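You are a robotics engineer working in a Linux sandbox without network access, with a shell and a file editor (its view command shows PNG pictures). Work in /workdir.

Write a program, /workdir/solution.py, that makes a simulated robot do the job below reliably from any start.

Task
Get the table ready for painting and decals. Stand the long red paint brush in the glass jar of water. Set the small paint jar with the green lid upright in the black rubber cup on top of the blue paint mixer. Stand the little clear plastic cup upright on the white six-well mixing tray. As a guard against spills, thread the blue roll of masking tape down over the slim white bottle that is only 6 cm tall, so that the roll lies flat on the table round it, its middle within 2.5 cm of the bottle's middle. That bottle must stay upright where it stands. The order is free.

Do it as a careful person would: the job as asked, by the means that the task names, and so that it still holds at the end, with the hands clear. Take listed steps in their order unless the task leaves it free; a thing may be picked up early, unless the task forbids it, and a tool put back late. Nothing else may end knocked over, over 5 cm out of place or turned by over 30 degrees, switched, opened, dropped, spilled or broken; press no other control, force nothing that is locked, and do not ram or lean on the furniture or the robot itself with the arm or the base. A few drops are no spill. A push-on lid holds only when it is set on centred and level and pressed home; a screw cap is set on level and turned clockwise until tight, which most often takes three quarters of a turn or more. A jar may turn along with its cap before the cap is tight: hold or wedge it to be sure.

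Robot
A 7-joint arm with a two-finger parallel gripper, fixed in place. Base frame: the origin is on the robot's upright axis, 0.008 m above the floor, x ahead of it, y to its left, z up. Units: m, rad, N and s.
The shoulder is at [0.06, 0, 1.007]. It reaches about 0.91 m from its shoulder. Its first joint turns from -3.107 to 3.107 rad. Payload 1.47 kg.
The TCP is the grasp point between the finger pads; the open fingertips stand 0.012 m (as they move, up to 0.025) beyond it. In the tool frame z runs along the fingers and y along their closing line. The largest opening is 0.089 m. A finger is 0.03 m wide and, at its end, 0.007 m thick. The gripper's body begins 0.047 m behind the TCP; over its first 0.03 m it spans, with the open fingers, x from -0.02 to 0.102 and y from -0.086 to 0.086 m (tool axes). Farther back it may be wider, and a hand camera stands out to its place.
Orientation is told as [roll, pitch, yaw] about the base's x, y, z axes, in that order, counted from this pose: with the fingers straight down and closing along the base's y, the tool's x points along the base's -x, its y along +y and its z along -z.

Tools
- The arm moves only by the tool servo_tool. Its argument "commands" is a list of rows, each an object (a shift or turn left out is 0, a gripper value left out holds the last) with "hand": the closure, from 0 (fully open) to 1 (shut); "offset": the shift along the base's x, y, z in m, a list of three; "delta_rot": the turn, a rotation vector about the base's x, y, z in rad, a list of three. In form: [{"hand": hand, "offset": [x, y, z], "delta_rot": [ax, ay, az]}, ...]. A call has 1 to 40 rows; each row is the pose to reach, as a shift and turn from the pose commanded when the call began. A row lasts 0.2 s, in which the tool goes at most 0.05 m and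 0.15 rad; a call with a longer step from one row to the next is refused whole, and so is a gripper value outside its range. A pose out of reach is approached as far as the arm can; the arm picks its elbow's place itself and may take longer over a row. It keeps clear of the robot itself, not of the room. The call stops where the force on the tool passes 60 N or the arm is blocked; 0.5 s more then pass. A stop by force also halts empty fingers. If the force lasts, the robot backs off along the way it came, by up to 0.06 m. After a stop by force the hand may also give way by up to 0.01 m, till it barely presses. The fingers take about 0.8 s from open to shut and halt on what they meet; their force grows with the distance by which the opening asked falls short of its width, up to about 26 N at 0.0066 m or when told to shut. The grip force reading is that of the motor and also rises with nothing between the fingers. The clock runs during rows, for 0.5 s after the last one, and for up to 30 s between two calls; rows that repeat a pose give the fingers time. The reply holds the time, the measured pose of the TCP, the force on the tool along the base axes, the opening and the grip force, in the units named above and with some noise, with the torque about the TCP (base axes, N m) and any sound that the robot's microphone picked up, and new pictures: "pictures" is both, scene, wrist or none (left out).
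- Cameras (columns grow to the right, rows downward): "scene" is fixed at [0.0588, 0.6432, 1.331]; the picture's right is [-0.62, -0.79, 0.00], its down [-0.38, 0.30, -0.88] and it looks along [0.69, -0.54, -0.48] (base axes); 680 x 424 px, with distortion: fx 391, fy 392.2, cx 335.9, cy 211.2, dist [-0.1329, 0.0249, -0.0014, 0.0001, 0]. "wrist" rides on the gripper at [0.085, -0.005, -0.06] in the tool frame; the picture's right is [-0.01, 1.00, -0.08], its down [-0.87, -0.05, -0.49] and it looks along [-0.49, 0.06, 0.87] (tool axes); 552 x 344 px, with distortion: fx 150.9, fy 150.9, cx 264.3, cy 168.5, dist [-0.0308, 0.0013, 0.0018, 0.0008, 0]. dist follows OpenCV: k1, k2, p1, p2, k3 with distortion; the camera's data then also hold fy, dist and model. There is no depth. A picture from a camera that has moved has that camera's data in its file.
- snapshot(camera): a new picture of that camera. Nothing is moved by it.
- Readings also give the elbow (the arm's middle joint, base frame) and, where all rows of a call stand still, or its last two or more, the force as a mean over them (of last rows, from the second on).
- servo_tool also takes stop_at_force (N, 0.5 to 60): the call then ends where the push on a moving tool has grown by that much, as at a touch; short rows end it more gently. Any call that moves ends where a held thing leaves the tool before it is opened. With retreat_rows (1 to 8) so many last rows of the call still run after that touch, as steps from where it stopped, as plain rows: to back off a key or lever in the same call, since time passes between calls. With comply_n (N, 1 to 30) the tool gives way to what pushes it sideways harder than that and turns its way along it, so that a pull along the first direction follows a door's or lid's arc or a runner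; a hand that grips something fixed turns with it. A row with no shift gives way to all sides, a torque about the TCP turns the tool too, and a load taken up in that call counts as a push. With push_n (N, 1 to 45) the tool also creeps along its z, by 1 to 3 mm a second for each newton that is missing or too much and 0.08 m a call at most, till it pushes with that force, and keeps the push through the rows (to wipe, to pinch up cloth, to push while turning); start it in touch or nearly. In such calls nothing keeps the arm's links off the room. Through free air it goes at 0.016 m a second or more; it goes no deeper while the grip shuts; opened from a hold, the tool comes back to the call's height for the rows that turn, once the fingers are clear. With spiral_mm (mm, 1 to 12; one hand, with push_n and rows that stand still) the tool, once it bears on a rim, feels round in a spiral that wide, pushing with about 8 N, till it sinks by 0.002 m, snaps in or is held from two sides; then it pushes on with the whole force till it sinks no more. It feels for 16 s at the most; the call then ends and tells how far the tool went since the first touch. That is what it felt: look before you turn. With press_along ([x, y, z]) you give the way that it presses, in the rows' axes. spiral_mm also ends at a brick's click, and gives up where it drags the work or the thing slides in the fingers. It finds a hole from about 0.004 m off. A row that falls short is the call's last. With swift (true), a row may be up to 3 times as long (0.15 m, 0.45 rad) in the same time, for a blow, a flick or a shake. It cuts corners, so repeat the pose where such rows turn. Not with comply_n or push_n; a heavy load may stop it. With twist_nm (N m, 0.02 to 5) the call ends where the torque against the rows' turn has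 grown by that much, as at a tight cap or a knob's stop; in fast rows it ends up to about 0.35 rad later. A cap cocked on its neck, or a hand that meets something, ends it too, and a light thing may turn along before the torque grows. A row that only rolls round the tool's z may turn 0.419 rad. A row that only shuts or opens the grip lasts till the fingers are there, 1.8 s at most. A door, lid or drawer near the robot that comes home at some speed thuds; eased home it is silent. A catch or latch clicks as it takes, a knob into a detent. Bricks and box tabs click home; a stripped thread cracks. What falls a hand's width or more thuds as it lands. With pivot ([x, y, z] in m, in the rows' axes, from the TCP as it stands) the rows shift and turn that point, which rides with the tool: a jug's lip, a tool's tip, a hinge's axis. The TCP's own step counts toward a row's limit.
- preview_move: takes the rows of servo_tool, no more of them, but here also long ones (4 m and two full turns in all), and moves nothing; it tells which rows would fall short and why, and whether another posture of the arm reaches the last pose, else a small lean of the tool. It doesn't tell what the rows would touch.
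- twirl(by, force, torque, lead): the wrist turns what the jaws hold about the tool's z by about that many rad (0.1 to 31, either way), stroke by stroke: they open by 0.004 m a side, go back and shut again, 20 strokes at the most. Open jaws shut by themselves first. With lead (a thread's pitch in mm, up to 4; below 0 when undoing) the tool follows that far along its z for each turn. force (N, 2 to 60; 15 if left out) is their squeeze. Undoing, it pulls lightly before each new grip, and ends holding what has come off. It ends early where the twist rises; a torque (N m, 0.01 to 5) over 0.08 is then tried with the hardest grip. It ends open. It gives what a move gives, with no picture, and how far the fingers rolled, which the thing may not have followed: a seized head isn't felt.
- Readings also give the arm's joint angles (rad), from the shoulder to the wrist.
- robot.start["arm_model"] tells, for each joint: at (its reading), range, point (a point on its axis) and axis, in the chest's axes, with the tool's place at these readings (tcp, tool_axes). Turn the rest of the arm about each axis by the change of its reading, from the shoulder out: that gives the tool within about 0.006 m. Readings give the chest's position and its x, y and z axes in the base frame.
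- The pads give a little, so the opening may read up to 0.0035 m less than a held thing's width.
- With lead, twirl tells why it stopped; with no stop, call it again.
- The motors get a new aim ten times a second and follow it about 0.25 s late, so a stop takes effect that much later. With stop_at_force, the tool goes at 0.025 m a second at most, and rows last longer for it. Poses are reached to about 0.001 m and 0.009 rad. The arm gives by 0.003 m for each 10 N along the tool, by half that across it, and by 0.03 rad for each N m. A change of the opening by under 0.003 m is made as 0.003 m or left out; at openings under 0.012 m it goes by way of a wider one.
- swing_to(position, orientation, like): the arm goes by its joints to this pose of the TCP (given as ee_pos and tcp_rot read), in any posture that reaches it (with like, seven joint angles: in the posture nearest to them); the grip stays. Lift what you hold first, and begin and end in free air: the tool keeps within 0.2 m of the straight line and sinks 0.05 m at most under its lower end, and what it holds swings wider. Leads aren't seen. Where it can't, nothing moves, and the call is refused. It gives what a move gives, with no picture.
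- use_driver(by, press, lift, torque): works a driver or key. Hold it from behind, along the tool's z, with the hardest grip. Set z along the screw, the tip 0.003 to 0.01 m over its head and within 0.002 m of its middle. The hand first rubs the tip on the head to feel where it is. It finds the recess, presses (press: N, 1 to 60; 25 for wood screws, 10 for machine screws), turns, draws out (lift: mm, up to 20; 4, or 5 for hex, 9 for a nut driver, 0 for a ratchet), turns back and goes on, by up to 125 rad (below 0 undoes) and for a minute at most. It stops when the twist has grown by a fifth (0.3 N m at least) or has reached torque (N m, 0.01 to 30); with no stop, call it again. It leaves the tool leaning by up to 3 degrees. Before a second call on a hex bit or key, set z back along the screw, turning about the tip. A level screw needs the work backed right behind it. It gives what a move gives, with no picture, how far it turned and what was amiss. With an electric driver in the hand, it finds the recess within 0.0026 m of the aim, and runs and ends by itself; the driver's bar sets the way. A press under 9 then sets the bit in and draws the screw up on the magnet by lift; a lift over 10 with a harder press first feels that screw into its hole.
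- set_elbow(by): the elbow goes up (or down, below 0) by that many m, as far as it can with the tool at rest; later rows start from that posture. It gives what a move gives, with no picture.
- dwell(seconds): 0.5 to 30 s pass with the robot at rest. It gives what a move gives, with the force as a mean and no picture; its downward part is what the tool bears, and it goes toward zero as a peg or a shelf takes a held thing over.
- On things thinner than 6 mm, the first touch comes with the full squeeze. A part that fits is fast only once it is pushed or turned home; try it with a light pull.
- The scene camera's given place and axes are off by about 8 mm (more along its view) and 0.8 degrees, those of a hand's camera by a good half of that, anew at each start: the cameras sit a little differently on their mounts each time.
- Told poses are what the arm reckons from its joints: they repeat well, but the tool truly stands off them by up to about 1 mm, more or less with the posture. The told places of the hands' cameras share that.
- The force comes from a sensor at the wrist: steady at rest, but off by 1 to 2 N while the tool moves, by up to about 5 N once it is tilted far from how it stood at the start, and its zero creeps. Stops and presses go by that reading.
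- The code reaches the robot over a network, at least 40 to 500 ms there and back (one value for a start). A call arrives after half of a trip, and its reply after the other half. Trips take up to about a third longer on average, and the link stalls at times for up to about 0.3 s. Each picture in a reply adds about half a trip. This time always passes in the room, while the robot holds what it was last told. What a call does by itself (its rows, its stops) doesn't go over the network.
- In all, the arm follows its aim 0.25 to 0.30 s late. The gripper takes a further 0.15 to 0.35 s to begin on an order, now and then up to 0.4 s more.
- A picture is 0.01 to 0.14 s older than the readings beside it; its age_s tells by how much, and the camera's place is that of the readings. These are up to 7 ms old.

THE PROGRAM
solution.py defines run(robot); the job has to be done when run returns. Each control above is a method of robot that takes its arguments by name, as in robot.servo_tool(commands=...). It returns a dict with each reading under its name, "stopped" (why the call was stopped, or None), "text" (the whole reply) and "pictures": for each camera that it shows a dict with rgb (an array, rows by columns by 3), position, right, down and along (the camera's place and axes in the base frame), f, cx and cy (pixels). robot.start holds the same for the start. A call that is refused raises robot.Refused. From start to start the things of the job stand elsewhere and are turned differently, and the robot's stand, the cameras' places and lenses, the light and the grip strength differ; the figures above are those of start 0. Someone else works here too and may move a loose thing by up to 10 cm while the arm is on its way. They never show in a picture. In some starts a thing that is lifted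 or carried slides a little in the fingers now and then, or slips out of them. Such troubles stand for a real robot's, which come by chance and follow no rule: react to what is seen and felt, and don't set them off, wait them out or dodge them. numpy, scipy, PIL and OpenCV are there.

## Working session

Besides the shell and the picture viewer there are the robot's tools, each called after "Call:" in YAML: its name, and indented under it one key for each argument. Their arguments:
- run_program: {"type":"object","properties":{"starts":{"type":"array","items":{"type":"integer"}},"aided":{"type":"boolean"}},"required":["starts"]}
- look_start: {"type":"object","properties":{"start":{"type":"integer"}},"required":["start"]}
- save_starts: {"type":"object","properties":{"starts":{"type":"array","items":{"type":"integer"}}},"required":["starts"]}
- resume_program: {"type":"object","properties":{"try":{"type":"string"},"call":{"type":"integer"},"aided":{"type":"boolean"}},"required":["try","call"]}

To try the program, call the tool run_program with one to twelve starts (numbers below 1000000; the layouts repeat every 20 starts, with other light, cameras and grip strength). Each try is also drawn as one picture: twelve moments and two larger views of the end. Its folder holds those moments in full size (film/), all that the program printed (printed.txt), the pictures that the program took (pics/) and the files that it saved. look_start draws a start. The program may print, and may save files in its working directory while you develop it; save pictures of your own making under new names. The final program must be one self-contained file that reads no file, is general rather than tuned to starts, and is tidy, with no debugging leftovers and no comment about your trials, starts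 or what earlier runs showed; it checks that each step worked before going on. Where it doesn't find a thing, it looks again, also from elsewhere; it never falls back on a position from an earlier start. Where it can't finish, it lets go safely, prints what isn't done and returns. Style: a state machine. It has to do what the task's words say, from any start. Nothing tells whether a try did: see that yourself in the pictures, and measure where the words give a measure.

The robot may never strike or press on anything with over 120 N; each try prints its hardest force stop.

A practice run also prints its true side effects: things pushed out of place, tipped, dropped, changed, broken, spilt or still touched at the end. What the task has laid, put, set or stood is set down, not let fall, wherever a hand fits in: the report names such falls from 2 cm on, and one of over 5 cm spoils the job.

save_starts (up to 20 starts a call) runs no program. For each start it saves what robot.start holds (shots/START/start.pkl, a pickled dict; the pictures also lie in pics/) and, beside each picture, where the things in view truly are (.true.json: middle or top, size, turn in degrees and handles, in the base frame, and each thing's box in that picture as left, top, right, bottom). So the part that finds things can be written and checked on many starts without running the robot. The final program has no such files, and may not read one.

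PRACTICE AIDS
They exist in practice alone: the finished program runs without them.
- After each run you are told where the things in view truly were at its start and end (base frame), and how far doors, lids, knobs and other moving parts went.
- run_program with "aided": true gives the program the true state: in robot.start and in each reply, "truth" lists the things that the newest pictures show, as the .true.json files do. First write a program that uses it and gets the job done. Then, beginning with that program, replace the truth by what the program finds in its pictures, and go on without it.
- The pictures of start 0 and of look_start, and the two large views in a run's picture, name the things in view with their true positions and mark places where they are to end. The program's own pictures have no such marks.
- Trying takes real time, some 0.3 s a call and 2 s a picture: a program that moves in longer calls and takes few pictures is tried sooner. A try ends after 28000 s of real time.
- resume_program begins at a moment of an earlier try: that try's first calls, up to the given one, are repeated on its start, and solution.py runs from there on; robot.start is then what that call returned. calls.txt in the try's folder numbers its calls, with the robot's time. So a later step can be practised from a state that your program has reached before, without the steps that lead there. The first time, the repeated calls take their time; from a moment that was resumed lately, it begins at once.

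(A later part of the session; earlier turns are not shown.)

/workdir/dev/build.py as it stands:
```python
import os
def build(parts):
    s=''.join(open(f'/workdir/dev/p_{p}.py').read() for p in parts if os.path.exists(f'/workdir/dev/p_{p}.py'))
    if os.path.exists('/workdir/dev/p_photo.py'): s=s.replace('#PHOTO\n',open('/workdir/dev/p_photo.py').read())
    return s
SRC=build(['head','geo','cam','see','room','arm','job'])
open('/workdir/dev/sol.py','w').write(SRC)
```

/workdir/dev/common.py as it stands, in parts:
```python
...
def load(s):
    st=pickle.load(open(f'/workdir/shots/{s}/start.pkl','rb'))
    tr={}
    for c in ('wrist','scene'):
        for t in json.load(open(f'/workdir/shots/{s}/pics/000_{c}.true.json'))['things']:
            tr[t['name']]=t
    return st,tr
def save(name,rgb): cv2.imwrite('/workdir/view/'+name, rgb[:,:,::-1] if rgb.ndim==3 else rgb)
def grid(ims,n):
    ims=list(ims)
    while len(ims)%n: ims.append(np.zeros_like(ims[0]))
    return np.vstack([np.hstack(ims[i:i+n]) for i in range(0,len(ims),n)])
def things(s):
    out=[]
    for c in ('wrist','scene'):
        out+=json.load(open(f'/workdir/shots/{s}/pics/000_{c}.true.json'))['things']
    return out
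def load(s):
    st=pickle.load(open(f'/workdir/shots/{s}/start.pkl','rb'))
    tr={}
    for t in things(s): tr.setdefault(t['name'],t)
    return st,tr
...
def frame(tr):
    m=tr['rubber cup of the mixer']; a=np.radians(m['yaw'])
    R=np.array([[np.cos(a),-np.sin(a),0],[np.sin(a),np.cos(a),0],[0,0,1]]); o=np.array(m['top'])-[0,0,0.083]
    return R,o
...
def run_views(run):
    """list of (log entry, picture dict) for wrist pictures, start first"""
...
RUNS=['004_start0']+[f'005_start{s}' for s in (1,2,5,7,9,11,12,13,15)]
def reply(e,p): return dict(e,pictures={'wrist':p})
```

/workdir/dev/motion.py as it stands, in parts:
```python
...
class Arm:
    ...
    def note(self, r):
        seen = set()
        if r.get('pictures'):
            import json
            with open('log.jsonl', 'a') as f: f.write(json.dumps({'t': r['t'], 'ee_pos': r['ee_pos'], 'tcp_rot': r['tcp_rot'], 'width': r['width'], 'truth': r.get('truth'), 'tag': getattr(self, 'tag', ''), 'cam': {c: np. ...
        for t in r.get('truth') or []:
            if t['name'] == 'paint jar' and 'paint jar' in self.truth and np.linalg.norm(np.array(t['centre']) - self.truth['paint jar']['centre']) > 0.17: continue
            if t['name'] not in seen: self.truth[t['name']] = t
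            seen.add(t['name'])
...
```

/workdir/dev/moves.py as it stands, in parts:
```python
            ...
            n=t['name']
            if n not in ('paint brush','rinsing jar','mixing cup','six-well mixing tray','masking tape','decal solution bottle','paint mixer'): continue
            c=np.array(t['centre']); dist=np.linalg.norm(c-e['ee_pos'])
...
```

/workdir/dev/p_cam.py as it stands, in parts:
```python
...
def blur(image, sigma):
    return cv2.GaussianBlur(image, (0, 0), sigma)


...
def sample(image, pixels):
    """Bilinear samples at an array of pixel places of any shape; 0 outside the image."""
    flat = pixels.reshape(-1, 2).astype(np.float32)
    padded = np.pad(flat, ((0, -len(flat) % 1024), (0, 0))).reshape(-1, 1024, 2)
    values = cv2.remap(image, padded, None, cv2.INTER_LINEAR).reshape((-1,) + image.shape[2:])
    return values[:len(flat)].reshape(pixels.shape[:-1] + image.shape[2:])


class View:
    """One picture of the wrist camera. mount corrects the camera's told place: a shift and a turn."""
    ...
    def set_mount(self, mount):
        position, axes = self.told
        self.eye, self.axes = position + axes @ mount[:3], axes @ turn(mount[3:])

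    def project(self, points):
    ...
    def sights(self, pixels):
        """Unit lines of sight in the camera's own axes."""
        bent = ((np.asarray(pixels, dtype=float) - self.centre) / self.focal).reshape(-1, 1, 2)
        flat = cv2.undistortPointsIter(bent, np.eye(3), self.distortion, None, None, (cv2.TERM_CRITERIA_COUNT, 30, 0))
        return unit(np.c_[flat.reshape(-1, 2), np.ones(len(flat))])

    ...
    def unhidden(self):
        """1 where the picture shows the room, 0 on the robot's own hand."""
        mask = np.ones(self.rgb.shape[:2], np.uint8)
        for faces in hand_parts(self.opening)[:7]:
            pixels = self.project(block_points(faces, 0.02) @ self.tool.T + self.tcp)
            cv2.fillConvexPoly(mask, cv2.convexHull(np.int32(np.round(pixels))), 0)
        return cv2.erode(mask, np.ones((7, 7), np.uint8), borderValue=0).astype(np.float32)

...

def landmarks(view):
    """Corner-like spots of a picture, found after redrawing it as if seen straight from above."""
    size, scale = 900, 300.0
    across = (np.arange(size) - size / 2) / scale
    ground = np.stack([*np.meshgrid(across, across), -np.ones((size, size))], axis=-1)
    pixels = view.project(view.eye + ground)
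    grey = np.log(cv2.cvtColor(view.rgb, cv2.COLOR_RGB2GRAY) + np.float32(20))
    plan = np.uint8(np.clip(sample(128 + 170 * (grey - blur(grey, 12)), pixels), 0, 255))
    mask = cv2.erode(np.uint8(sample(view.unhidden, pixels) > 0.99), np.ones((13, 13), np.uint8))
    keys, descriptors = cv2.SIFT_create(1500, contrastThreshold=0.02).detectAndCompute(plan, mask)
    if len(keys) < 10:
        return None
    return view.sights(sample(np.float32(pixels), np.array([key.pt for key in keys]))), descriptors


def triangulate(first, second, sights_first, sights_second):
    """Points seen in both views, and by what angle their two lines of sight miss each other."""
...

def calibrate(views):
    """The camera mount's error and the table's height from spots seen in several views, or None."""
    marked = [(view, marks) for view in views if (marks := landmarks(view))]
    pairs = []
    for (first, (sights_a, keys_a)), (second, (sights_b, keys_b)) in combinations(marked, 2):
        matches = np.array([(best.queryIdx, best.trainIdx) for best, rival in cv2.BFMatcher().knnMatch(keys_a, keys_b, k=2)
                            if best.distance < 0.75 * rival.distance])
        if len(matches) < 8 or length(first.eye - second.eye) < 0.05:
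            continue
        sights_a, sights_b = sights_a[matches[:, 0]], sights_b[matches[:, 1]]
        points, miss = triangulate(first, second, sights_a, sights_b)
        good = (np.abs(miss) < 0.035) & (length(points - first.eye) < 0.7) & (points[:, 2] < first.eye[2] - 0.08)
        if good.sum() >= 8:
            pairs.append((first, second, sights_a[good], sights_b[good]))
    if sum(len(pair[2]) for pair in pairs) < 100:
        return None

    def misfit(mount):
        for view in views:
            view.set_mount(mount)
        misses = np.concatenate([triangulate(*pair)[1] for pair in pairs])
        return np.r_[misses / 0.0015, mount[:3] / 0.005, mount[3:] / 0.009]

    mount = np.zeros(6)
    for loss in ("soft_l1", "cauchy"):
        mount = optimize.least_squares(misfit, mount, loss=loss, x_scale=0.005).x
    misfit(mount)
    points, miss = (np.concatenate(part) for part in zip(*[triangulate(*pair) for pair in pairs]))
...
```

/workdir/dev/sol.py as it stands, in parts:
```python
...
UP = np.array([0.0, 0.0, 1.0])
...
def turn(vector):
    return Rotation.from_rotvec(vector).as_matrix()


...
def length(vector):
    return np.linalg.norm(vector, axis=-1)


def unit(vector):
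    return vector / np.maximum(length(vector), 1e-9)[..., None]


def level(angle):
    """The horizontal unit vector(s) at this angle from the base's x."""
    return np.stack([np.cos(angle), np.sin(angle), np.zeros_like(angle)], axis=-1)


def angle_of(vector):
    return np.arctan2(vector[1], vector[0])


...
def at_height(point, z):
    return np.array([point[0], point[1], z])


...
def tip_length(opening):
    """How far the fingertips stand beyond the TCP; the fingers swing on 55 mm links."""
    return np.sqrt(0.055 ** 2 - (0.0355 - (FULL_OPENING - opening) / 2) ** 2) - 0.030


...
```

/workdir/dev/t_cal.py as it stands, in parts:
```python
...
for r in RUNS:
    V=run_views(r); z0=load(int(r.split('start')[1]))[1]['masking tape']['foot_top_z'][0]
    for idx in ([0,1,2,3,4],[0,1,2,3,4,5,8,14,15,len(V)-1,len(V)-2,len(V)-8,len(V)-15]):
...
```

View /workdir/view/a.png

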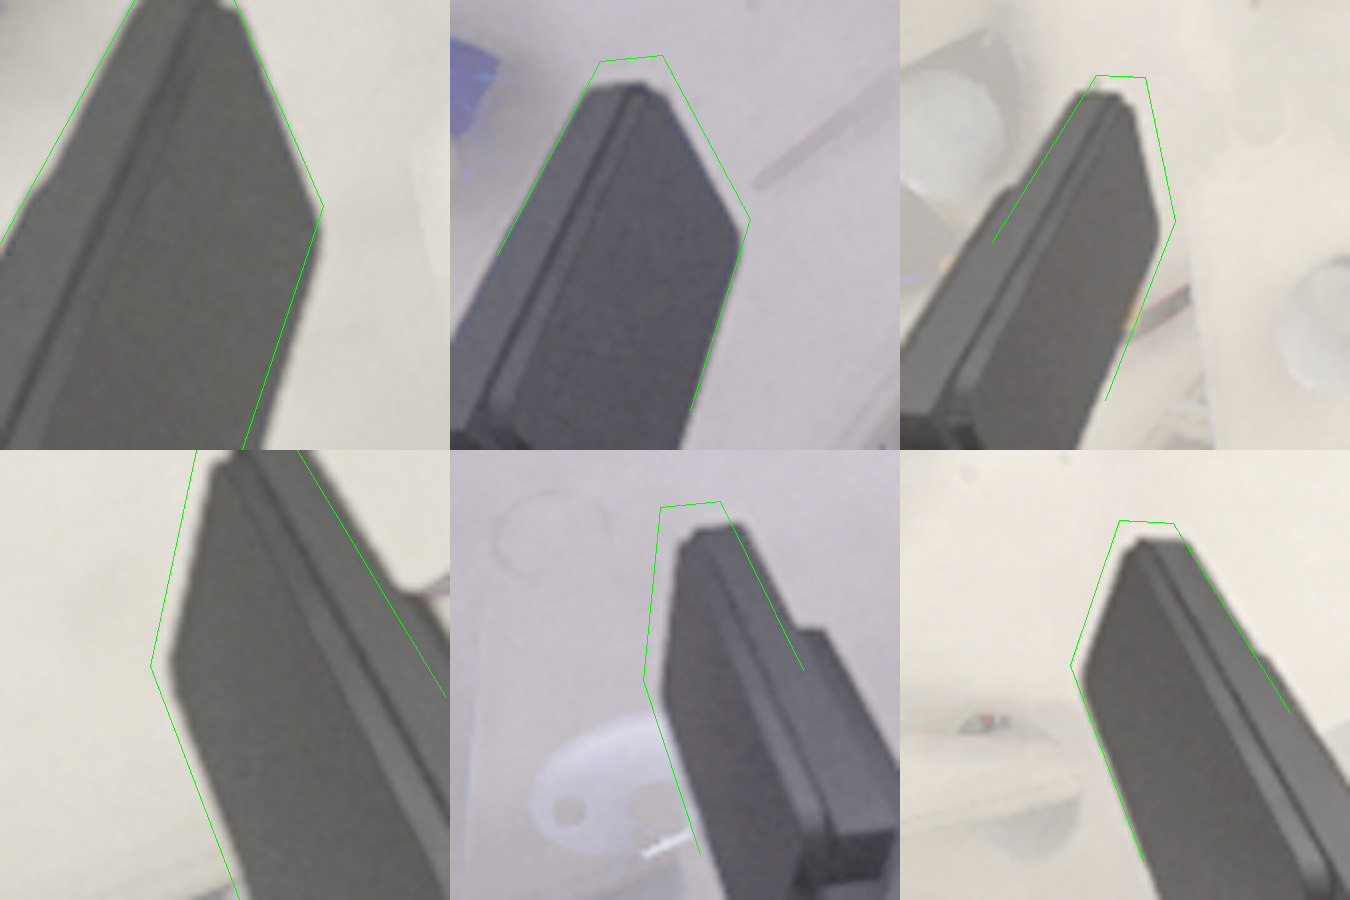

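Call:
save_starts:
  starts: [20,21,22,23,24,25,26,27,28,29,30,31,32,33,34,35,36,37,38,39]

```text
shots/20: start.pkl, pics/000_scene.true.json, pics/000_wrist.true.json
shots/21: start.pkl, pics/000_scene.true.json, pics/000_wrist.true.json
shots/22: start.pkl, pics/000_scene.true.json, pics/000_wrist.true.json
shots/23: start.pkl, pics/000_scene.true.json, pics/000_wrist.true.json
shots/24: start.pkl, pics/000_scene.true.json, pics/000_wrist.true.json
shots/25: start.pkl, pics/000_scene.true.json, pics/000_wrist.true.json
shots/26: start.pkl, pics/000_scene.true.json, pics/000_wrist.true.json
shots/27: start.pkl, pics/000_scene.true.json, pics/000_wrist.true.json
shots/28: start.pkl, pics/000_scene.true.json, pics/000_wrist.true.json
shots/29: start.pkl, pics/000_scene.true.json, pics/000_wrist.true.json
shots/30: start.pkl, pics/000_scene.true.json, pics/000_wrist.true.json
shots/31: start.pkl, pics/000_scene.true.json, pics/000_wrist.true.json
shots/32: start.pkl, pics/000_scene.true.json, pics/000_wrist.true.json
shots/33: start.pkl, pics/000_scene.true.json, pics/000_wrist.true.json
shots/34: start.pkl, pics/000_scene.true.json, pics/000_wrist.true.json
shots/35: start.pkl, pics/000_scene.true.json, pics/000_wrist.true.json
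shots/36: start.pkl, pics/000_scene.true.json, pics/000_wrist.true.json
shots/37: start.pkl, pics/000_scene.true.json, pics/000_wrist.true.json
shots/38: start.pkl, pics/000_scene.true.json, pics/000_wrist.true.json
shots/39: start.pkl, pics/000_scene.true.json, pics/000_wrist.true.json
```

Call:
save_starts:
  starts: [40,41,42,43,44,45,46,47,48,49,50,51,52,53,54,55,56,57,58,59]

```text
shots/40: start.pkl, pics/000_scene.true.json, pics/000_wrist.true.json
shots/41: start.pkl, pics/000_scene.true.json, pics/000_wrist.true.json
shots/42: start.pkl, pics/000_scene.true.json, pics/000_wrist.true.json
shots/43: start.pkl, pics/000_scene.true.json, pics/000_wrist.true.json
shots/44: start.pkl, pics/000_scene.true.json, pics/000_wrist.true.json
shots/45: start.pkl, pics/000_scene.true.json, pics/000_wrist.true.json
shots/46: start.pkl, pics/000_scene.true.json, pics/000_wrist.true.json
shots/47: start.pkl, pics/000_scene.true.json, pics/000_wrist.true.json
shots/48: start.pkl, pics/000_scene.true.json, pics/000_wrist.true.json
shots/49: start.pkl, pics/000_scene.true.json, pics/000_wrist.true.json
shots/50: start.pkl, pics/000_scene.true.json, pics/000_wrist.true.json
shots/51: start.pkl, pics/000_scene.true.json, pics/000_wrist.true.json
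shots/52: start.pkl, pics/000_scene.true.json, pics/000_wrist.true.json
shots/53: start.pkl, pics/000_scene.true.json, pics/000_wrist.true.json
shots/54: start.pkl, pics/000_scene.true.json, pics/000_wrist.true.json
shots/55: start.pkl, pics/000_scene.true.json, pics/000_wrist.true.json
shots/56: start.pkl, pics/000_scene.true.json, pics/000_wrist.true.json
shots/57: start.pkl, pics/000_scene.true.json, pics/000_wrist.true.json
shots/58: start.pkl, pics/000_scene.true.json, pics/000_wrist.true.json
shots/59: start.pkl, pics/000_scene.true.json, pics/000_wrist.true.json
```

```bash
cd /workdir/dev && python3 -c "
from common import *
D=[load(s) for s in range(60)]
print([int(d[0]['pictures']['wrist']['f']) for d in D])
print(max(np.abs(np.array(D[s][1][n]['centre'])-D[s%20][1][n]['centre']).max() for s in range(60) for n in ('paint brush','mixing cup','masking tape')))
sat=[(d[0]['pictures']['wrist']['rgb'].max(2)>=253).mean() for d in D]; br=[np.percentile(d[0]['pictures']['wrist']['rgb'],90) for d in D]
nz=[np.median(np.abs(cv2.Laplacian(d[0]['pictures']['wrist']['rgb'][...,1].astype(np.float32),-1))) for d in D]
I=list(np.argsort(sat)[-5:])+list(np.argsort(br)[:2])+list(np.argsort(nz)[-2:]); print(I,np.round(np.sort(sat)[-12:],2))
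save('a.png',grid([cv2.resize(D[i][0]['pictures']['wrist']['rgb'],None,fx=.8,fy=.8,interpolation=cv2.INTER_AREA) for i in I],3))
"
```

```text
[150, 130, 152, 181, 157, 191, 138, 156, 144, 204, 147, 249, 136, 145, 160, 146, 152, 150, 155, 225, 158, 153, 158, 170, 165, 161, 164, 227, 176, 144, 143, 151, 158, 167, 210, 195, 154, 151, 219, 131, 164, 177, 163, 151, 140, 140, 154, 184, 145, 140, 144, 175, 157, 138, 187, 151, 199, 174, 118, 184]
0.0010000000000000009
[np.int64(44), np.int64(21), np.int64(59), np.int64(0), np.int64(19), np.int64(24), np.int64(39), np.int64(57), np.int64(46)] [0.   0.   0.   0.   0.01 0.01 0.01 0.02 0.02 0.04 0.05 0.08]
```

View /workdir/view/a.png

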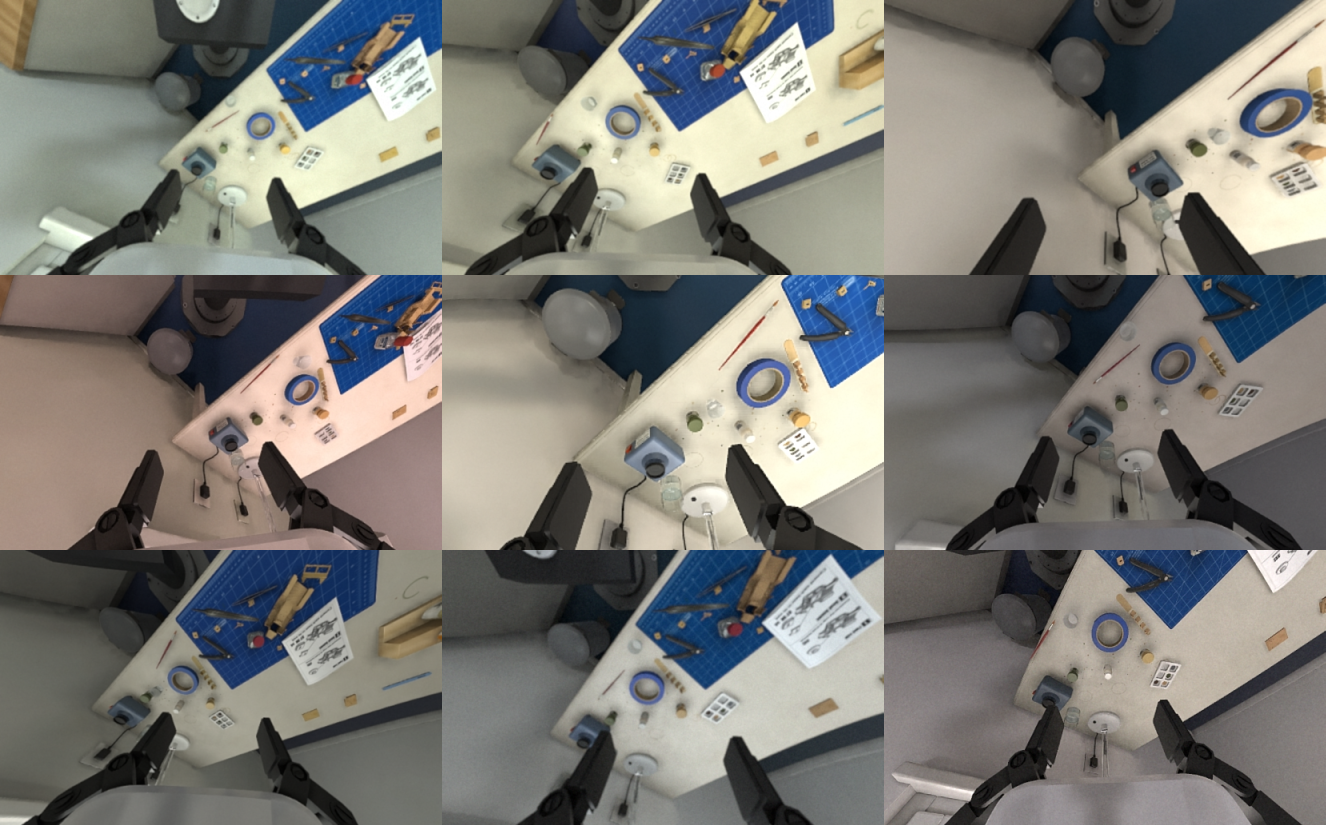

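```bash
cd /workdir/dev && python3 - <<'E'
s=open('p_cam.py').read()
s=s.replace('''def landmarks(view):''','''def finger_outline(opening, G=(0.015, 0.007, 0.0, 0.0, 0.015, 0.0)):
    """Points on the fingertips' outline as the camera sees it (tool frame), and outward directions."""
    half, tip, run = opening / 2, tip_length(opening), np.linspace(0, 1, 8)[:, None]
    edges = (((G[0], half + G[1], tip - 0.005), (G[0], half + G[1], tip - 0.013), (0, 1, 0)),
             ((G[0], half + 0.004, tip - G[2]), (G[0], half + 0.006, tip - G[2]), (0, 0, 1)),
             ((0.010, half + G[5], tip - G[3]), (-0.010, half + G[5], tip - G[3]), (0, -1, 0)),
             ((-G[4], half + G[5], tip - 0.006), (-G[4], half + G[5], tip - 0.026), (0, -1, 0)))
    points = np.vstack([np.array(a) + run * np.subtract(b, a) for a, b, _ in edges])
    along = np.repeat([unit(np.subtract(b, a)) for a, b, _ in edges], len(run), axis=0)
    return points, along, np.repeat([outward for _, _, outward in edges], len(run), axis=0)


def finger_edges(views):
    """Outline points of both fingertips, where the pictures show them, and the outline's normals there."""
    view = views[0]
    grey = blur(np.max([other.rgb.mean(axis=2) for other in views], axis=0).astype(np.float32), 0.7)
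    shifts = np.mgrid[-24:25, -24:25].reshape(2, -1).T * view.focal[0] / 160
    steps = np.linspace(-3, 3, 61)
    found = []
    for side in (1, -1):
        points, along, outward = (part * (1, side, 1) for part in finger_outline(view.opening))
        pixels, ahead, outside = (view.project((points + 0.001 * way) @ view.tool.T + view.tcp)
                                  for way in (0, along, outward))
        normals = unit(ahead - pixels)[:, ::-1] * (1, -1)
        normals *= np.sign(np.sum(normals * (outside - pixels), axis=1))[:, None]

        def rise(places):
            return sample(grey, places + normals) - sample(grey, places - normals)

        pixels = pixels + shifts[np.argmax(np.sqrt(np.maximum(rise(pixels + shifts[:, None]), 0)).sum(axis=1))]
        profile = rise(pixels + steps[:, None, None] * normals)
        weight = np.maximum(profile - 0.7 * profile.max(axis=0), 1e-6)
        clear = profile.max(axis=0) > 12
        found.append((points[clear], (pixels + normals * (steps @ weight / weight.sum(axis=0))[:, None])[clear],
                      normals[clear]) + (np.arange(32)[clear] + (side < 0) * 32,))
    return [np.concatenate(part) for part in zip(*found)]


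def landmarks(view):''')
open('p_cam.py','w').write(s)
E
cat > t_fing.py <<'E'
import build
from sol import *
from common import *
D=[]
for s in range(60):
    v=View(load(s)[0],np.zeros(6)); e=finger_edges([v])
    if len(e[0])>=58: D.append((s,v,e))
print(len(D))
def res(G,v,e,m):
    v.set_mount(m); P=finger_outline(v.opening,G)[0]; P=np.vstack([P,P*(1,-1,1)])[e[3]]
    return np.r_[np.sum((v.project(P@v.tool.T+v.tcp)-e[1])*e[2],1)/0.5,m[:3]/.004,m[3:]/.006]
def fit(G,v,e): return optimize.least_squares(lambda m:res(G,v,e,m),np.zeros(6),x_scale=.005,method='lm')
G0=np.array((0.015, 0.007, 0.0, 0.0, 0.015, 0.0)); G=G0
for it in range(2):
    r=np.array([fit(G,v,e).fun[:-6].std()*.5 for s,v,e in D]); D=[d for d,x in zip(D,r) if x<2*np.median(r)]
    G=optimize.least_squares(lambda G:np.r_[np.concatenate([fit(G,v,e).fun for s,v,e in D]),(G-G0)/[.0002,.002,.002,.002,.002,.0003]],G,x_scale=.001,diff_step=None,jac='3-point').x
    F=[fit(G,v,e) for s,v,e in D]; M=np.array([f.x for f in F])
    print(len(D),np.round(G*1000,2),np.round(np.median([f.fun[:-6].std()*.5 for f in F]),2),np.round(M.mean(0)*1000,1),np.round(M.std(0)*1000,1))
for (s,v,e),f in zip(D,F):
    if s in (0,1,2,5,7,9,11,12,13,15): print(s,np.round(f.x*1000,1))
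E
python3 t_fing.py
```

```text
58
52 [15.05  6.46  1.04 -0.11 15.28 -0.21] 0.15 [ 0.6 -0.9  0.6  0.3 -0.1 -1. ] [2.7 2.6 4.6 2.5 2.6 5.3]
42 [15.    6.58  1.31 -0.07 15.69  0.05] 0.12 [ 0.5 -0.7  0.7  0.3  0.2 -0.9] [2.4 2.5 4.4 2.2 2.3 4.8]
0 [ 0.3 -3.7 -1.4  1.1  2.2  2.8]
1 [ 2.1 -0.7 -6.5  0.5 -2.9 -0.8]
2 [-1.6 -0.4 -3.9  0.4 -0.4 -8.5]
5 [ 1.1 -2.3 -1.5  2.   2.5 -3.1]
7 [-3.8  2.1  1.9  1.  -1.8 -2.9]
11 [ 0.6 -0.9  2.8  2.   1.6 -6. ]
12 [ 2.5  0.8  1.5  1.4  0.6 -1.6]
13 [ 1.1  2.3  3.5  0.1  1.8 -0.7]
```

```bash
cd /workdir/dev && python3 - <<'E'
s=open('p_cam.py').read()
i=s.index('def finger_outline'); j=s.index('    points = np.vstack([np.array(a) + run')
s=s[:i]+'''def finger_outline(opening):
    """Points on the outline of one fingertip (tool frame), with the ways along it and out of it."""
    half, tip, run = opening / 2, tip_length(opening), np.linspace(0, 1, 8)[:, None]
    edges = (((0.015, half + 0.0066, tip - 0.005), (0.015, half + 0.0066, tip - 0.013), (0, 1, 0)),
             ((0.015, half + 0.003, tip - 0.0012), (0.015, half + 0.005, tip - 0.0012), (0, 0, 1)),
             ((0.010, half, tip), (-0.010, half, tip), (0, -1, 0)),
             ((-0.0155, half, tip - 0.006), (-0.0155, half, tip - 0.026), (0, -1, 0)))
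'''+s[j:]
s=s.replace(" + (np.arange(32)[clear] + (side < 0) * 32,))",")")
s=s.replace('''    if sum(len(pair[2]) for pair in pairs) < 100:
        return None
''','''    count = sum(len(pair[2]) for pair in pairs)
    outline, seen, normals = finger_edges(views)
    if count < 60 or len(outline) < 48:
        return None
    outline = outline @ views[0].tool.T + views[0].tcp
''')
s=s.replace('''        misses = np.concatenate([triangulate(*pair)[1] for pair in pairs])
        return np.r_[misses / 0.0015, mount[:3] / 0.005, mount[3:] / 0.009]

    mount = np.zeros(6)
    for loss in ("soft_l1", "cauchy"):
        mount = optimize.least_squares(misfit, mount, loss=loss, x_scale=0.005).x
''','''        misses = np.concatenate([triangulate(*pair)[1] for pair in pairs])
        gaps = np.sum((views[0].project(outline) - seen) * normals, axis=1)
        return np.r_[tamed(misses / 0.002) * np.sqrt(WF / count), tamed(gaps / 0.5), mount[:3] / 0.004, mount[3:] / 0.006]

    mount = optimize.least_squares(misfit, np.zeros(6), x_scale=0.005).x
''')
s=s.replace('def calibrate(','''def tamed(errors):
    """Errors rescaled so that outliers count for little in a sum of squares."""
    return np.sign(errors) * np.sqrt(np.log1p(errors ** 2))


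WF=60
def calibrate(''')
open('p_cam.py','w').write(s)
E
cat > p_photo.py <<'E'
    @cached_property
    def tones(self):
        """Logarithmic brightness, blue-against-red and greenness, each relative to the bare table."""
        red, green, blue = np.log(blur(self.rgb.astype(np.float32), 0.7) + 8).transpose(2, 0, 1)
        tones = np.dstack([(red + green + blue) / 3, blue - red, green - (red + blue) / 2])
        rows, columns = np.nonzero(self.unhidden[::6, ::6])
        downward = (self.sights(6 * np.c_[columns, rows]) @ self.axes[2]) < -0.5
        picks = tones[::6, ::6][rows[downward], columns[downward]]
        tones -= np.median(picks[picks[:, 0] >= np.percentile(picks[:, 0], 70)], axis=0)
        tint, drift = blur(tones[..., 1:], 1.0), 0.0
        for tolerance in (0.04, 0.02):
            weight = np.exp(-np.sum((tint - drift) ** 2, axis=2) / tolerance ** 2) * (tones[..., 0] > -0.5) * self.unhidden
            sums = cv2.resize(np.dstack([tint * weight[..., None], weight]), None, fx=0.25, fy=0.25, interpolation=cv2.INTER_AREA)
            sums = cv2.resize(blur(sums, 9), tint.shape[1::-1])
            drift = sums[..., :2] / (sums[..., 2:] + 0.02)
        tones[..., 1:] -= drift
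        return tones

    @cached_property
    def edges(self):
        """Edge direction as a doubled angle: one field levelled to at most 1, one that keeps the peaks sharp."""
        tones = np.dstack([self.tones[..., 0], 1.5 * blur(self.tones[..., 1:], 0.8)])
        dx, dy = (cv2.Scharr(tones, -1, *order, scale=1 / 32) for order in ((1, 0), (0, 1)))
        power = np.sum(dx * dx + dy * dy, axis=2)
        doubled = np.dstack([np.sum(dx * dx - dy * dy, axis=2), np.sum(2 * dx * dy, axis=2)])
        grain = np.percentile(power[tones[..., 0] > -0.3], 35)
        floor = (4 * grain + 0.006 ** 2) * np.exp(-2 * np.minimum(tones[..., 0], 0))
        return doubled / (power + floor)[..., None], doubled / ((power + floor) ** 0.7)[..., None]

E
cat > t_geo.py <<'E'
import build
from sol import *
from common import *
cal={}
for r in RUNS:
    V=run_views(r); z0=load(int(r.split('start')[1]))[1]['masking tape']['foot_top_z'][0]
    cal[r]=calibrate([View(reply(*V[i]),np.zeros(6)) for i in range(5)]); print(r,np.round(cal[r][0]*1000,1),round((cal[r][1]-z0)*1000,1))
pickle.dump(cal,open('cal.pkl','wb'))
names={'paint jar':(.025,.06),'mixing cup':(.025,.06),'decal solution bottle':(.025,.075),'rinsing jar':(.04,.1),'rubber cup of the mixer':(.04,.11),'masking tape':(.06,.04)}
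acc={n:0 for n in names}; cnt=dict.fromkeys(names,0); tray=[];lamp=[];mix=[]
a=np.linspace(0,2*np.pi,32,endpoint=False)
for r in RUNS:
    tr=load(int(r.split('start')[1]))[1]; z0=tr['masking tape']['foot_top_z'][0]; Rt,o=frame(tr)
    for k,(e,p) in enumerate(run_views(r)):
        v=View(reply(e,p),cal[r][0])
        for n,(rm,hm) in names.items():
            c=np.array(tr[n].get('centre',tr[n].get('top')))
            if not any(t['name']==n and length(c-t.get('centre',t.get('top')))<.002 for t in e['truth']) or length(c-v.eye)>.28: continue
            h,rr=np.mgrid[0:hm:.0005,0:rm:.0005]; s=tr[n]['size'][0]/.11 if n=='masking tape' else 1
            P=at_height(c,z0)+s*(h[...,None,None]*UP+rr[...,None,None]*level(a)); uv=v.project(P); t=unit(v.project(P+.001*level(a+np.pi/2))-uv)
            f=sample(v.edges[1],uv); w=sample(v.unhidden,uv)
            acc[n]=acc[n]+(-(f[...,0]*(t[...,0]**2-t[...,1]**2)+f[...,1]*2*t[...,0]*t[...,1])*w).sum(-1); cnt[n]=cnt[n]+w.sum(-1)
        t=tr['six-well mixing tray']
        y,x=np.mgrid[-.055:.055:.0005,-.07:.07:.0005]
        if e['tag']=='look' and length(v.eye-t['centre'])<.25: tray.append(sample(v.rgb,v.project(np.dstack([x,y,0*x])@turn(UP*np.radians(t['yaw'])).T+at_height(t['centre'],z0+.01))))
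        y,x=np.mgrid[-.11:.11:.001,-.14:.14:.001]
        if e['tag']=='look' and k<12 and k>6: lamp.append(sample(v.rgb,v.project(np.dstack([x+.051,y+.295,0*x+.02])@Rt.T+o)))
        if k==3: mix.append(sample(v.rgb,v.project(np.dstack([x,y,0*x+.062])@Rt.T+o)))
ims=[]
for n in names:
    m=acc[n]/cnt[n]; pk=np.argwhere((m==ndimage.maximum_filter(m,5))&(m>.35*m.max()))
    print(n,[(float(b)/2,float(a)/2,round(float(m[a,b]/m.max()),2)) for a,b in pk])
    im=cv2.applyColorMap(np.uint8(np.clip(m/m.max(),0,1)*255),cv2.COLORMAP_VIRIDIS)[::-1,:,::-1]; ims.append(np.pad(im,((220-len(im),0),(0,4),(0,0))))
top=cv2.resize(np.hstack(ims),(1120,440))
save('a.png',np.vstack([top,np.hstack([np.uint8(np.mean(tray,0)),lamp[0],lamp[4],np.uint8(np.mean(mix,0))])]))
E
python3 t_geo.py
```

```text
004_start0 [-0.1 -3.4 -1.6  5.   4.5  1.9] -1.8
005_start1 [ 2.  -0.4 -6.6  1.3 -2.8 -1.6] 0.4
005_start2 [ -2.   -0.4  -3.9   0.8   1.9 -11.7] 0.1
005_start5 [ 0.8 -1.8 -1.7  6.8  4.8 -2.6] 3.0
005_start7 [-4.2  2.3  1.8  4.3  1.8 -3. ] 0.4
005_start9 [ 8.6  4.  -8.2  4.3  7.5 -0.9] 0.7
005_start11 [ 0.2 -0.8  2.7  4.   5.  -5.9] -2.0
005_start12 [ 1.8  0.6  1.4 -0.3  5.  -3.5] 2.1
005_start13 [ 0.6  2.4  3.4  0.7  6.4 -2.3] 0.3
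005_start15 [ 1.8  1.5 -3.6  0.2  2.2  3.6] 1.9
paint jar [(17.0, 2.0, 0.38), (17.0, 26.0, 0.43), (18.0, 42.0, 1.0)]
mixing cup [(13.5, 0.0, 0.51), (17.5, 17.5, 0.38), (18.5, 20.5, 0.37), (19.5, 36.5, 1.0)]
decal solution bottle [(14.0, 0.0, 0.37), (15.0, 37.0, 0.44), (11.0, 61.5, 1.0)]
rinsing jar [(32.5, 4.5, 0.81), (29.5, 16.5, 0.62), (33.5, 37.5, 0.7), (3.0, 44.0, 1.0), (30.5, 46.5, 0.83), (27.5, 51.0, 0.7), (32.5, 56.0, 0.73), (32.0, 63.0, 0.76), (25.0, 70.5, 0.4), (25.0, 73.0, 0.41), (26.0, 78.5, 0.37)]
rubber cup of the mixer [(34.0, 57.5, 0.61), (23.0, 85.5, 1.0), (28.0, 104.0, 0.39), (19.5, 109.5, 0.46)]
masking tape [(36.5, 0.0, 0.44), (55.0, 0.0, 0.59), (54.5, 22.5, 0.81), (40.5, 23.0, 1.0), (43.5, 37.5, 0.43)]
```

View /workdir/view/a.png

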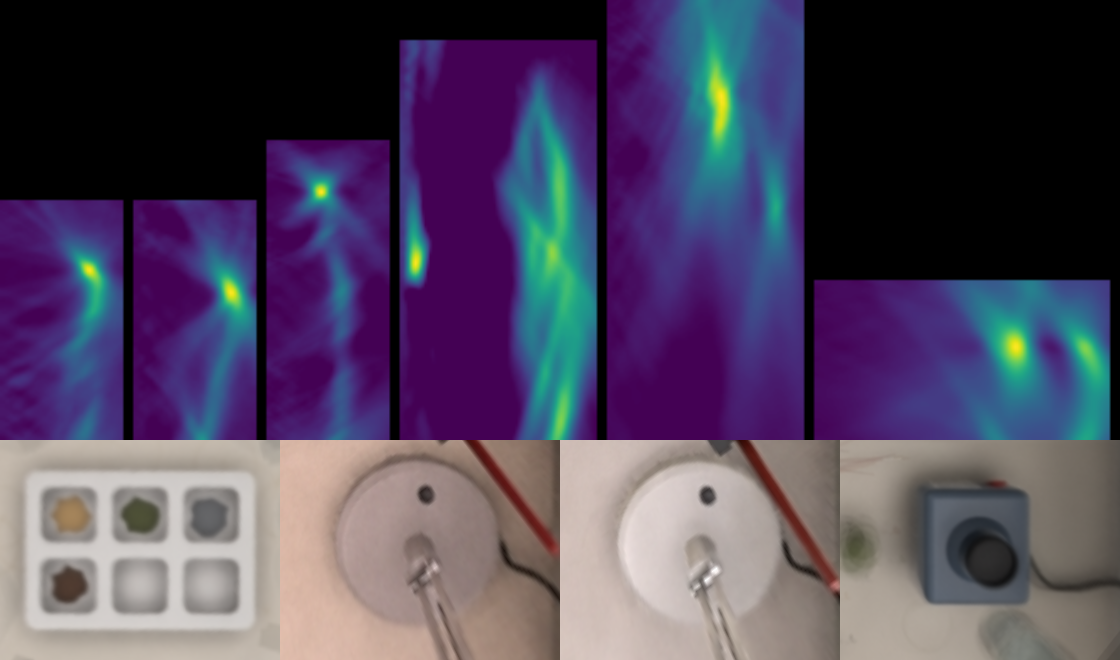

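```bash
cd /workdir/dev && cat > p_see.py <<'E'
# ---------------------------------------------------------------- what the things look like

def ring(radius, height, count=12):
    return radius * level(np.arange(count) * 2 * np.pi / count) + height * UP


def rectangle(x, y, half_x, half_y, height, step):
    """Points along the straight parts of a level rectangle, and the short strokes through them."""
    strokes = []
    for along, across, span, offset in ((0, 1, half_x, half_y), (1, 0, half_y, half_x)):
        for shift, side in product(np.linspace(-0.75, 0.75, max(2, round(2 * span / step))), (-1, 1)):
            point = np.array([x, y, height]) + np.eye(3)[along] * span * shift + np.eye(3)[across] * offset * side
            strokes.append((point, np.eye(3)[along] * step))
    return strokes


class Shape:
    """A thing's edges and colours, in its own frame: origin at the middle of its foot, z up.

    rims: (radius, height, face) circles; the far half is hidden unless the eye is on that face's side
    (1 above, -1 below, 0 never hidden). walls: (radius, height, radius, height) cones, seen by their
    outline. strokes: fixed edges. paints: (colour, points). size: (radius, height) of the room it takes.
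    """

    def __init__(self, name, size, paints, rims=(), walls=(), strokes=(), scales=(1.0,), yaws=(0.0,), enough=0.4):
        self.name, (self.radius, self.height), self.paints = name, size, paints
        self.rims, self.walls, self.scales, self.yaws, self.enough = rims, walls, scales, yaws, enough
        self.strokes = np.array(strokes).reshape(-1, 2, 3)

    def outline(self, eyes):
        """For each eye: edge points, and strokes along the edge that are zero where it is hidden."""
        points, strokes = ([np.broadcast_to(self.strokes[:, k], (len(eyes), len(self.strokes), 3))] for k in (0, 1))
        for radius, height, face in self.rims:
            count = 20 if radius < 0.03 else 28
            circle = np.broadcast_to(ring(radius, height, count), (len(eyes), count, 3))
            near = np.sum((eyes[:, None, :2] - circle[..., :2]) * circle[..., :2], axis=2) > 0
            shown = near | (face == 0) | (face * (eyes[:, 2:] - (self.height if face > 0 else 0)) > 0)
            points.append(circle)
            strokes.append(np.cross(UP, circle[0]) * (2 * np.pi / count) * shown[..., None])
        for low_radius, low, high_radius, high in self.walls:
            slope, run = (high_radius - low_radius) / (high - low), np.linspace(0.1, 0.9, 5)[:, None]
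            cosine = (low_radius + slope * (eyes[:, 2] - low)) / np.maximum(length(eyes[:, :2]), 1e-6)
            for side in (-1, 1):
                outward = level(angle_of(eyes.T) + side * np.arccos(np.clip(cosine, -1, 1)))[:, None]
                line = (high - low) * (slope * outward + UP)
                points.append(low_radius * outward + low * UP + run * line)
                strokes.append(np.ones_like(run) * line / len(run) * (np.abs(cosine) < 1)[:, None, None])
        return np.concatenate(points, axis=1), np.concatenate(strokes, axis=1)


WELLS = [(x, y) for x in (-0.036, 0.0, 0.036) for y in (-0.018, 0.018)]
TAPE_HOLE = 0.0375
MIXER_SEAT = 0.083
BRUSH_LENGTH = 0.168

JAR = Shape("paint jar", (0.0185, 0.044), [("green", np.vstack([ring(0.012, 0.040), ring(0.005, 0.040, 4)]))],
            rims=[(0.0182, 0.0435, 1), (0.0168, 0.001, -1)], walls=[(0.017, 0.002, 0.017, 0.027), (0.0185, 0.032, 0.0185, 0.043)])
CUP = Shape("plastic cup", (0.02, 0.037), [("white", np.vstack([ring(0.008, 0.012, 8), ring(0.011, 0.028)]))],
            rims=[(0.0192, 0.037, 0), (0.014, 0.0, 0)], walls=[(0.014, 0.0, 0.019, 0.037)])
BOTTLE = Shape("white bottle", (0.014, 0.062), [("white", ring(0.005, 0.059, 8)), ("cream", ring(0.008, 0.03, 8))],
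               rims=[(0.011, 0.0615, 1), (0.014, 0.0, -1)], walls=[(0.014, 0.002, 0.014, 0.04), (0.011, 0.05, 0.011, 0.061)])
GLASS = Shape("glass jar", (0.032, 0.082), [("teal", np.vstack([ring(0.02, 0.04), ring(0.01, 0.02, 6)]))],
              rims=[(0.032, 0.003, -1), (0.03, 0.047, 0), (0.029, 0.082, 0)], walls=[(0.032, 0.004, 0.032, 0.066)])
MIXER = Shape("paint mixer", (0.023, 0.092), [("black", ring(0.014, 0.088)), ("slate", ring(0.045, 0.058, 16))],
              rims=[(0.023, 0.092, 1), (0.023, 0.078, -1)], walls=[(0.023, 0.078, 0.023, 0.092)])
TAPE = Shape("masking tape", (0.055, 0.0245), [("blue", ring(0.048, 0.0245, 20)), ("not blue", ring(0.033, 0.0245))],
             rims=[(0.055, 0.024, 1), (0.0405, 0.0245, 1), (0.055, 0.0, -1)], scales=(0.94, 0.98, 1.02, 1.06))
TRAY = Shape("mixing tray", (0.07, 0.01), [("white", np.array([(x, y, 0.01) for x in (-0.053, -0.018, 0.018, 0.053) for y in (-0.035, 0, 0.035)]))],
             strokes=rectangle(0, 0, 0.058, 0.04, 0.009, 0.02) + [s for x, y in WELLS for s in rectangle(x, y, 0.0142, 0.0142, 0.01, 0.02)],
             yaws=np.arange(18) * np.pi / 18)
LAMP = Shape("lamp", (0.085, 0.025), [("white", np.vstack([ring(0.07, 0.02, 20), ring(0.04, 0.02)])), ("not white", ring(0.1, 0.01, 20))],
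             rims=[(0.083, 0.016, 1)])


class Thing:
    """A shape at a place: the middle of its foot, its axes and its scale."""

    def __init__(self, shape, foot, axes=np.eye(3), scale=1.0, score=0.0):
        self.shape, self.foot, self.axes, self.scale, self.score = shape, np.array(foot), axes, scale, score
        self.radius, self.height, self.axis = shape.radius * scale, shape.height * scale, axes[:, 2]
        self.middle, self.top = self.foot + self.axis * self.height / 2, self.foot + self.axis * self.height
        self.tilt = np.arccos(np.clip(self.axis[2], -1, 1))


E
cat >> common.py <<'E'
NAMES={'JAR':'paint jar','CUP':'mixing cup','BOTTLE':'decal solution bottle','GLASS':'rinsing jar','MIXER':'rubber cup of the mixer','TAPE':'masking tape','TRAY':'six-well mixing tray'}
def true_thing(sol,key,t,z0):
    c=t.get('centre',t.get('top')); z=t['foot_top_z'][0] if 'foot_top_z' in t else z0
    return sol.Thing(getattr(sol,key),[c[0],c[1],z],sol.turn(sol.UP*np.radians(t['yaw'])),t['size'][0]/.11 if key=='TAPE' else 1.)
def overlay(v,things,size=220,pad=1.5):
    th=things[0]; P,S=th.shape.outline(((v.eye-th.foot)@th.axes/th.scale)[None]); uv=v.project(th.foot+th.scale*P[0]@th.axes.T)
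    c=(uv.max(0)+uv.min(0))/2; h=(uv.max(0)-uv.min(0)).max()*pad/2; k=size/(2*h)
    im=cv2.warpAffine(v.rgb,np.array([[k,0,size/2-k*c[0]],[0,k,size/2-k*c[1]]]),(size,size),flags=cv2.INTER_CUBIC); im=np.uint8(255*(im/max(im.max(),1))**.75)
    for th,col in zip(things,[(255,0,0),(0,255,0),(255,255,0)]):
        P,S=th.shape.outline(((v.eye-th.foot)@th.axes/th.scale)[None]); uv=v.project(th.foot+th.scale*P[0]@th.axes.T)
        for q in ((uv-c)*k+size/2)[np.abs(S[0]).sum(1)>0]: cv2.circle(im,(int(round(q[0])),int(round(q[1]))),1,col,-1)
    return im
E
cat > t_ov.py <<'E'
import build,sol
from sol import *
from common import *
cal=pickle.load(open('cal.pkl','rb')); col={}; ims={k:[] for k in NAMES}
for r in RUNS:
    tr=load(int(r.split('start')[1]))[1]; z0=tr['masking tape']['foot_top_z'][0]
    for k,(e,p) in enumerate(run_views(r)):
        v=View(reply(e,p),cal[r][0])
        for key,n in NAMES.items():
            c=np.array(tr[n].get('centre',tr[n].get('top')))
            if not any(t['name']==n and length(c-t.get('centre',t.get('top')))<.002 for t in e['truth']) or length(c-v.eye)>.5: continue
            th=true_thing(sol,key,tr[n],z0); ok=True
            for name,P in th.shape.paints:
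                uv=v.project(th.foot+th.scale*P@th.axes.T)
                if sample(v.unhidden,uv).min()<1: ok=False; continue
                col.setdefault((key,name),[]).append(np.median(sample(v.tones,uv),0))
            if ok and r in('005_start9','005_start11','005_start5') and length(c-v.eye)<.3: ims[key].append(overlay(v,[th]))
        if 0<k<6:
            t=tr['paint brush']; d=level(np.radians(t['yaw']))
            for nm,a,b in (('handle',-.03,.03),('thin',-.08,-.065),('ferrule',.05,.065),('tip',.074,.08)):
                uv=v.project(np.array(t['centre'])+np.linspace(a,b,5)[:,None]*d)
                if sample(v.unhidden,uv).min()==1: col.setdefault(('BRUSH',nm),[]).append(np.median(sample(v.tones,uv),0))
for k,c in col.items(): print(k,len(c),*[np.round(np.percentile(np.array(c)[:,i],[3,50,97]),3).tolist() for i in range(3)])
save('a.png',grid([ims[k][i] for k in ('GLASS','MIXER','BOTTLE','CUP') for i in np.linspace(0,len(ims[k])-1,6).astype(int)],6))
E
python3 t_ov.py
```

```text
Traceback (most recent call last):
  File "/workdir/dev/t_ov.py", line 1, in <module>
    import build,sol
  File "/workdir/dev/sol.py", line 379, in <module>
    strokes=rectangle(0, 0, 0.058, 0.04, 0.009, 0.02) + [s for x, y in WELLS for s in rectangle(x, y, 0.0142, 0.0142, 0.01, 0.02)],
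            ~~~~~~~~~^^^^^^^^^^^^^^^^^^^^^^^^^^^^^^^^
  File "/workdir/dev/sol.py", line 321, in rectangle
    for shift, side in product(np.linspace(-0.75, 0.75, max(2, round(2 * span / step))), (-1, 1)):
                       ^^^^^^^
NameError: name 'product' is not defined
```

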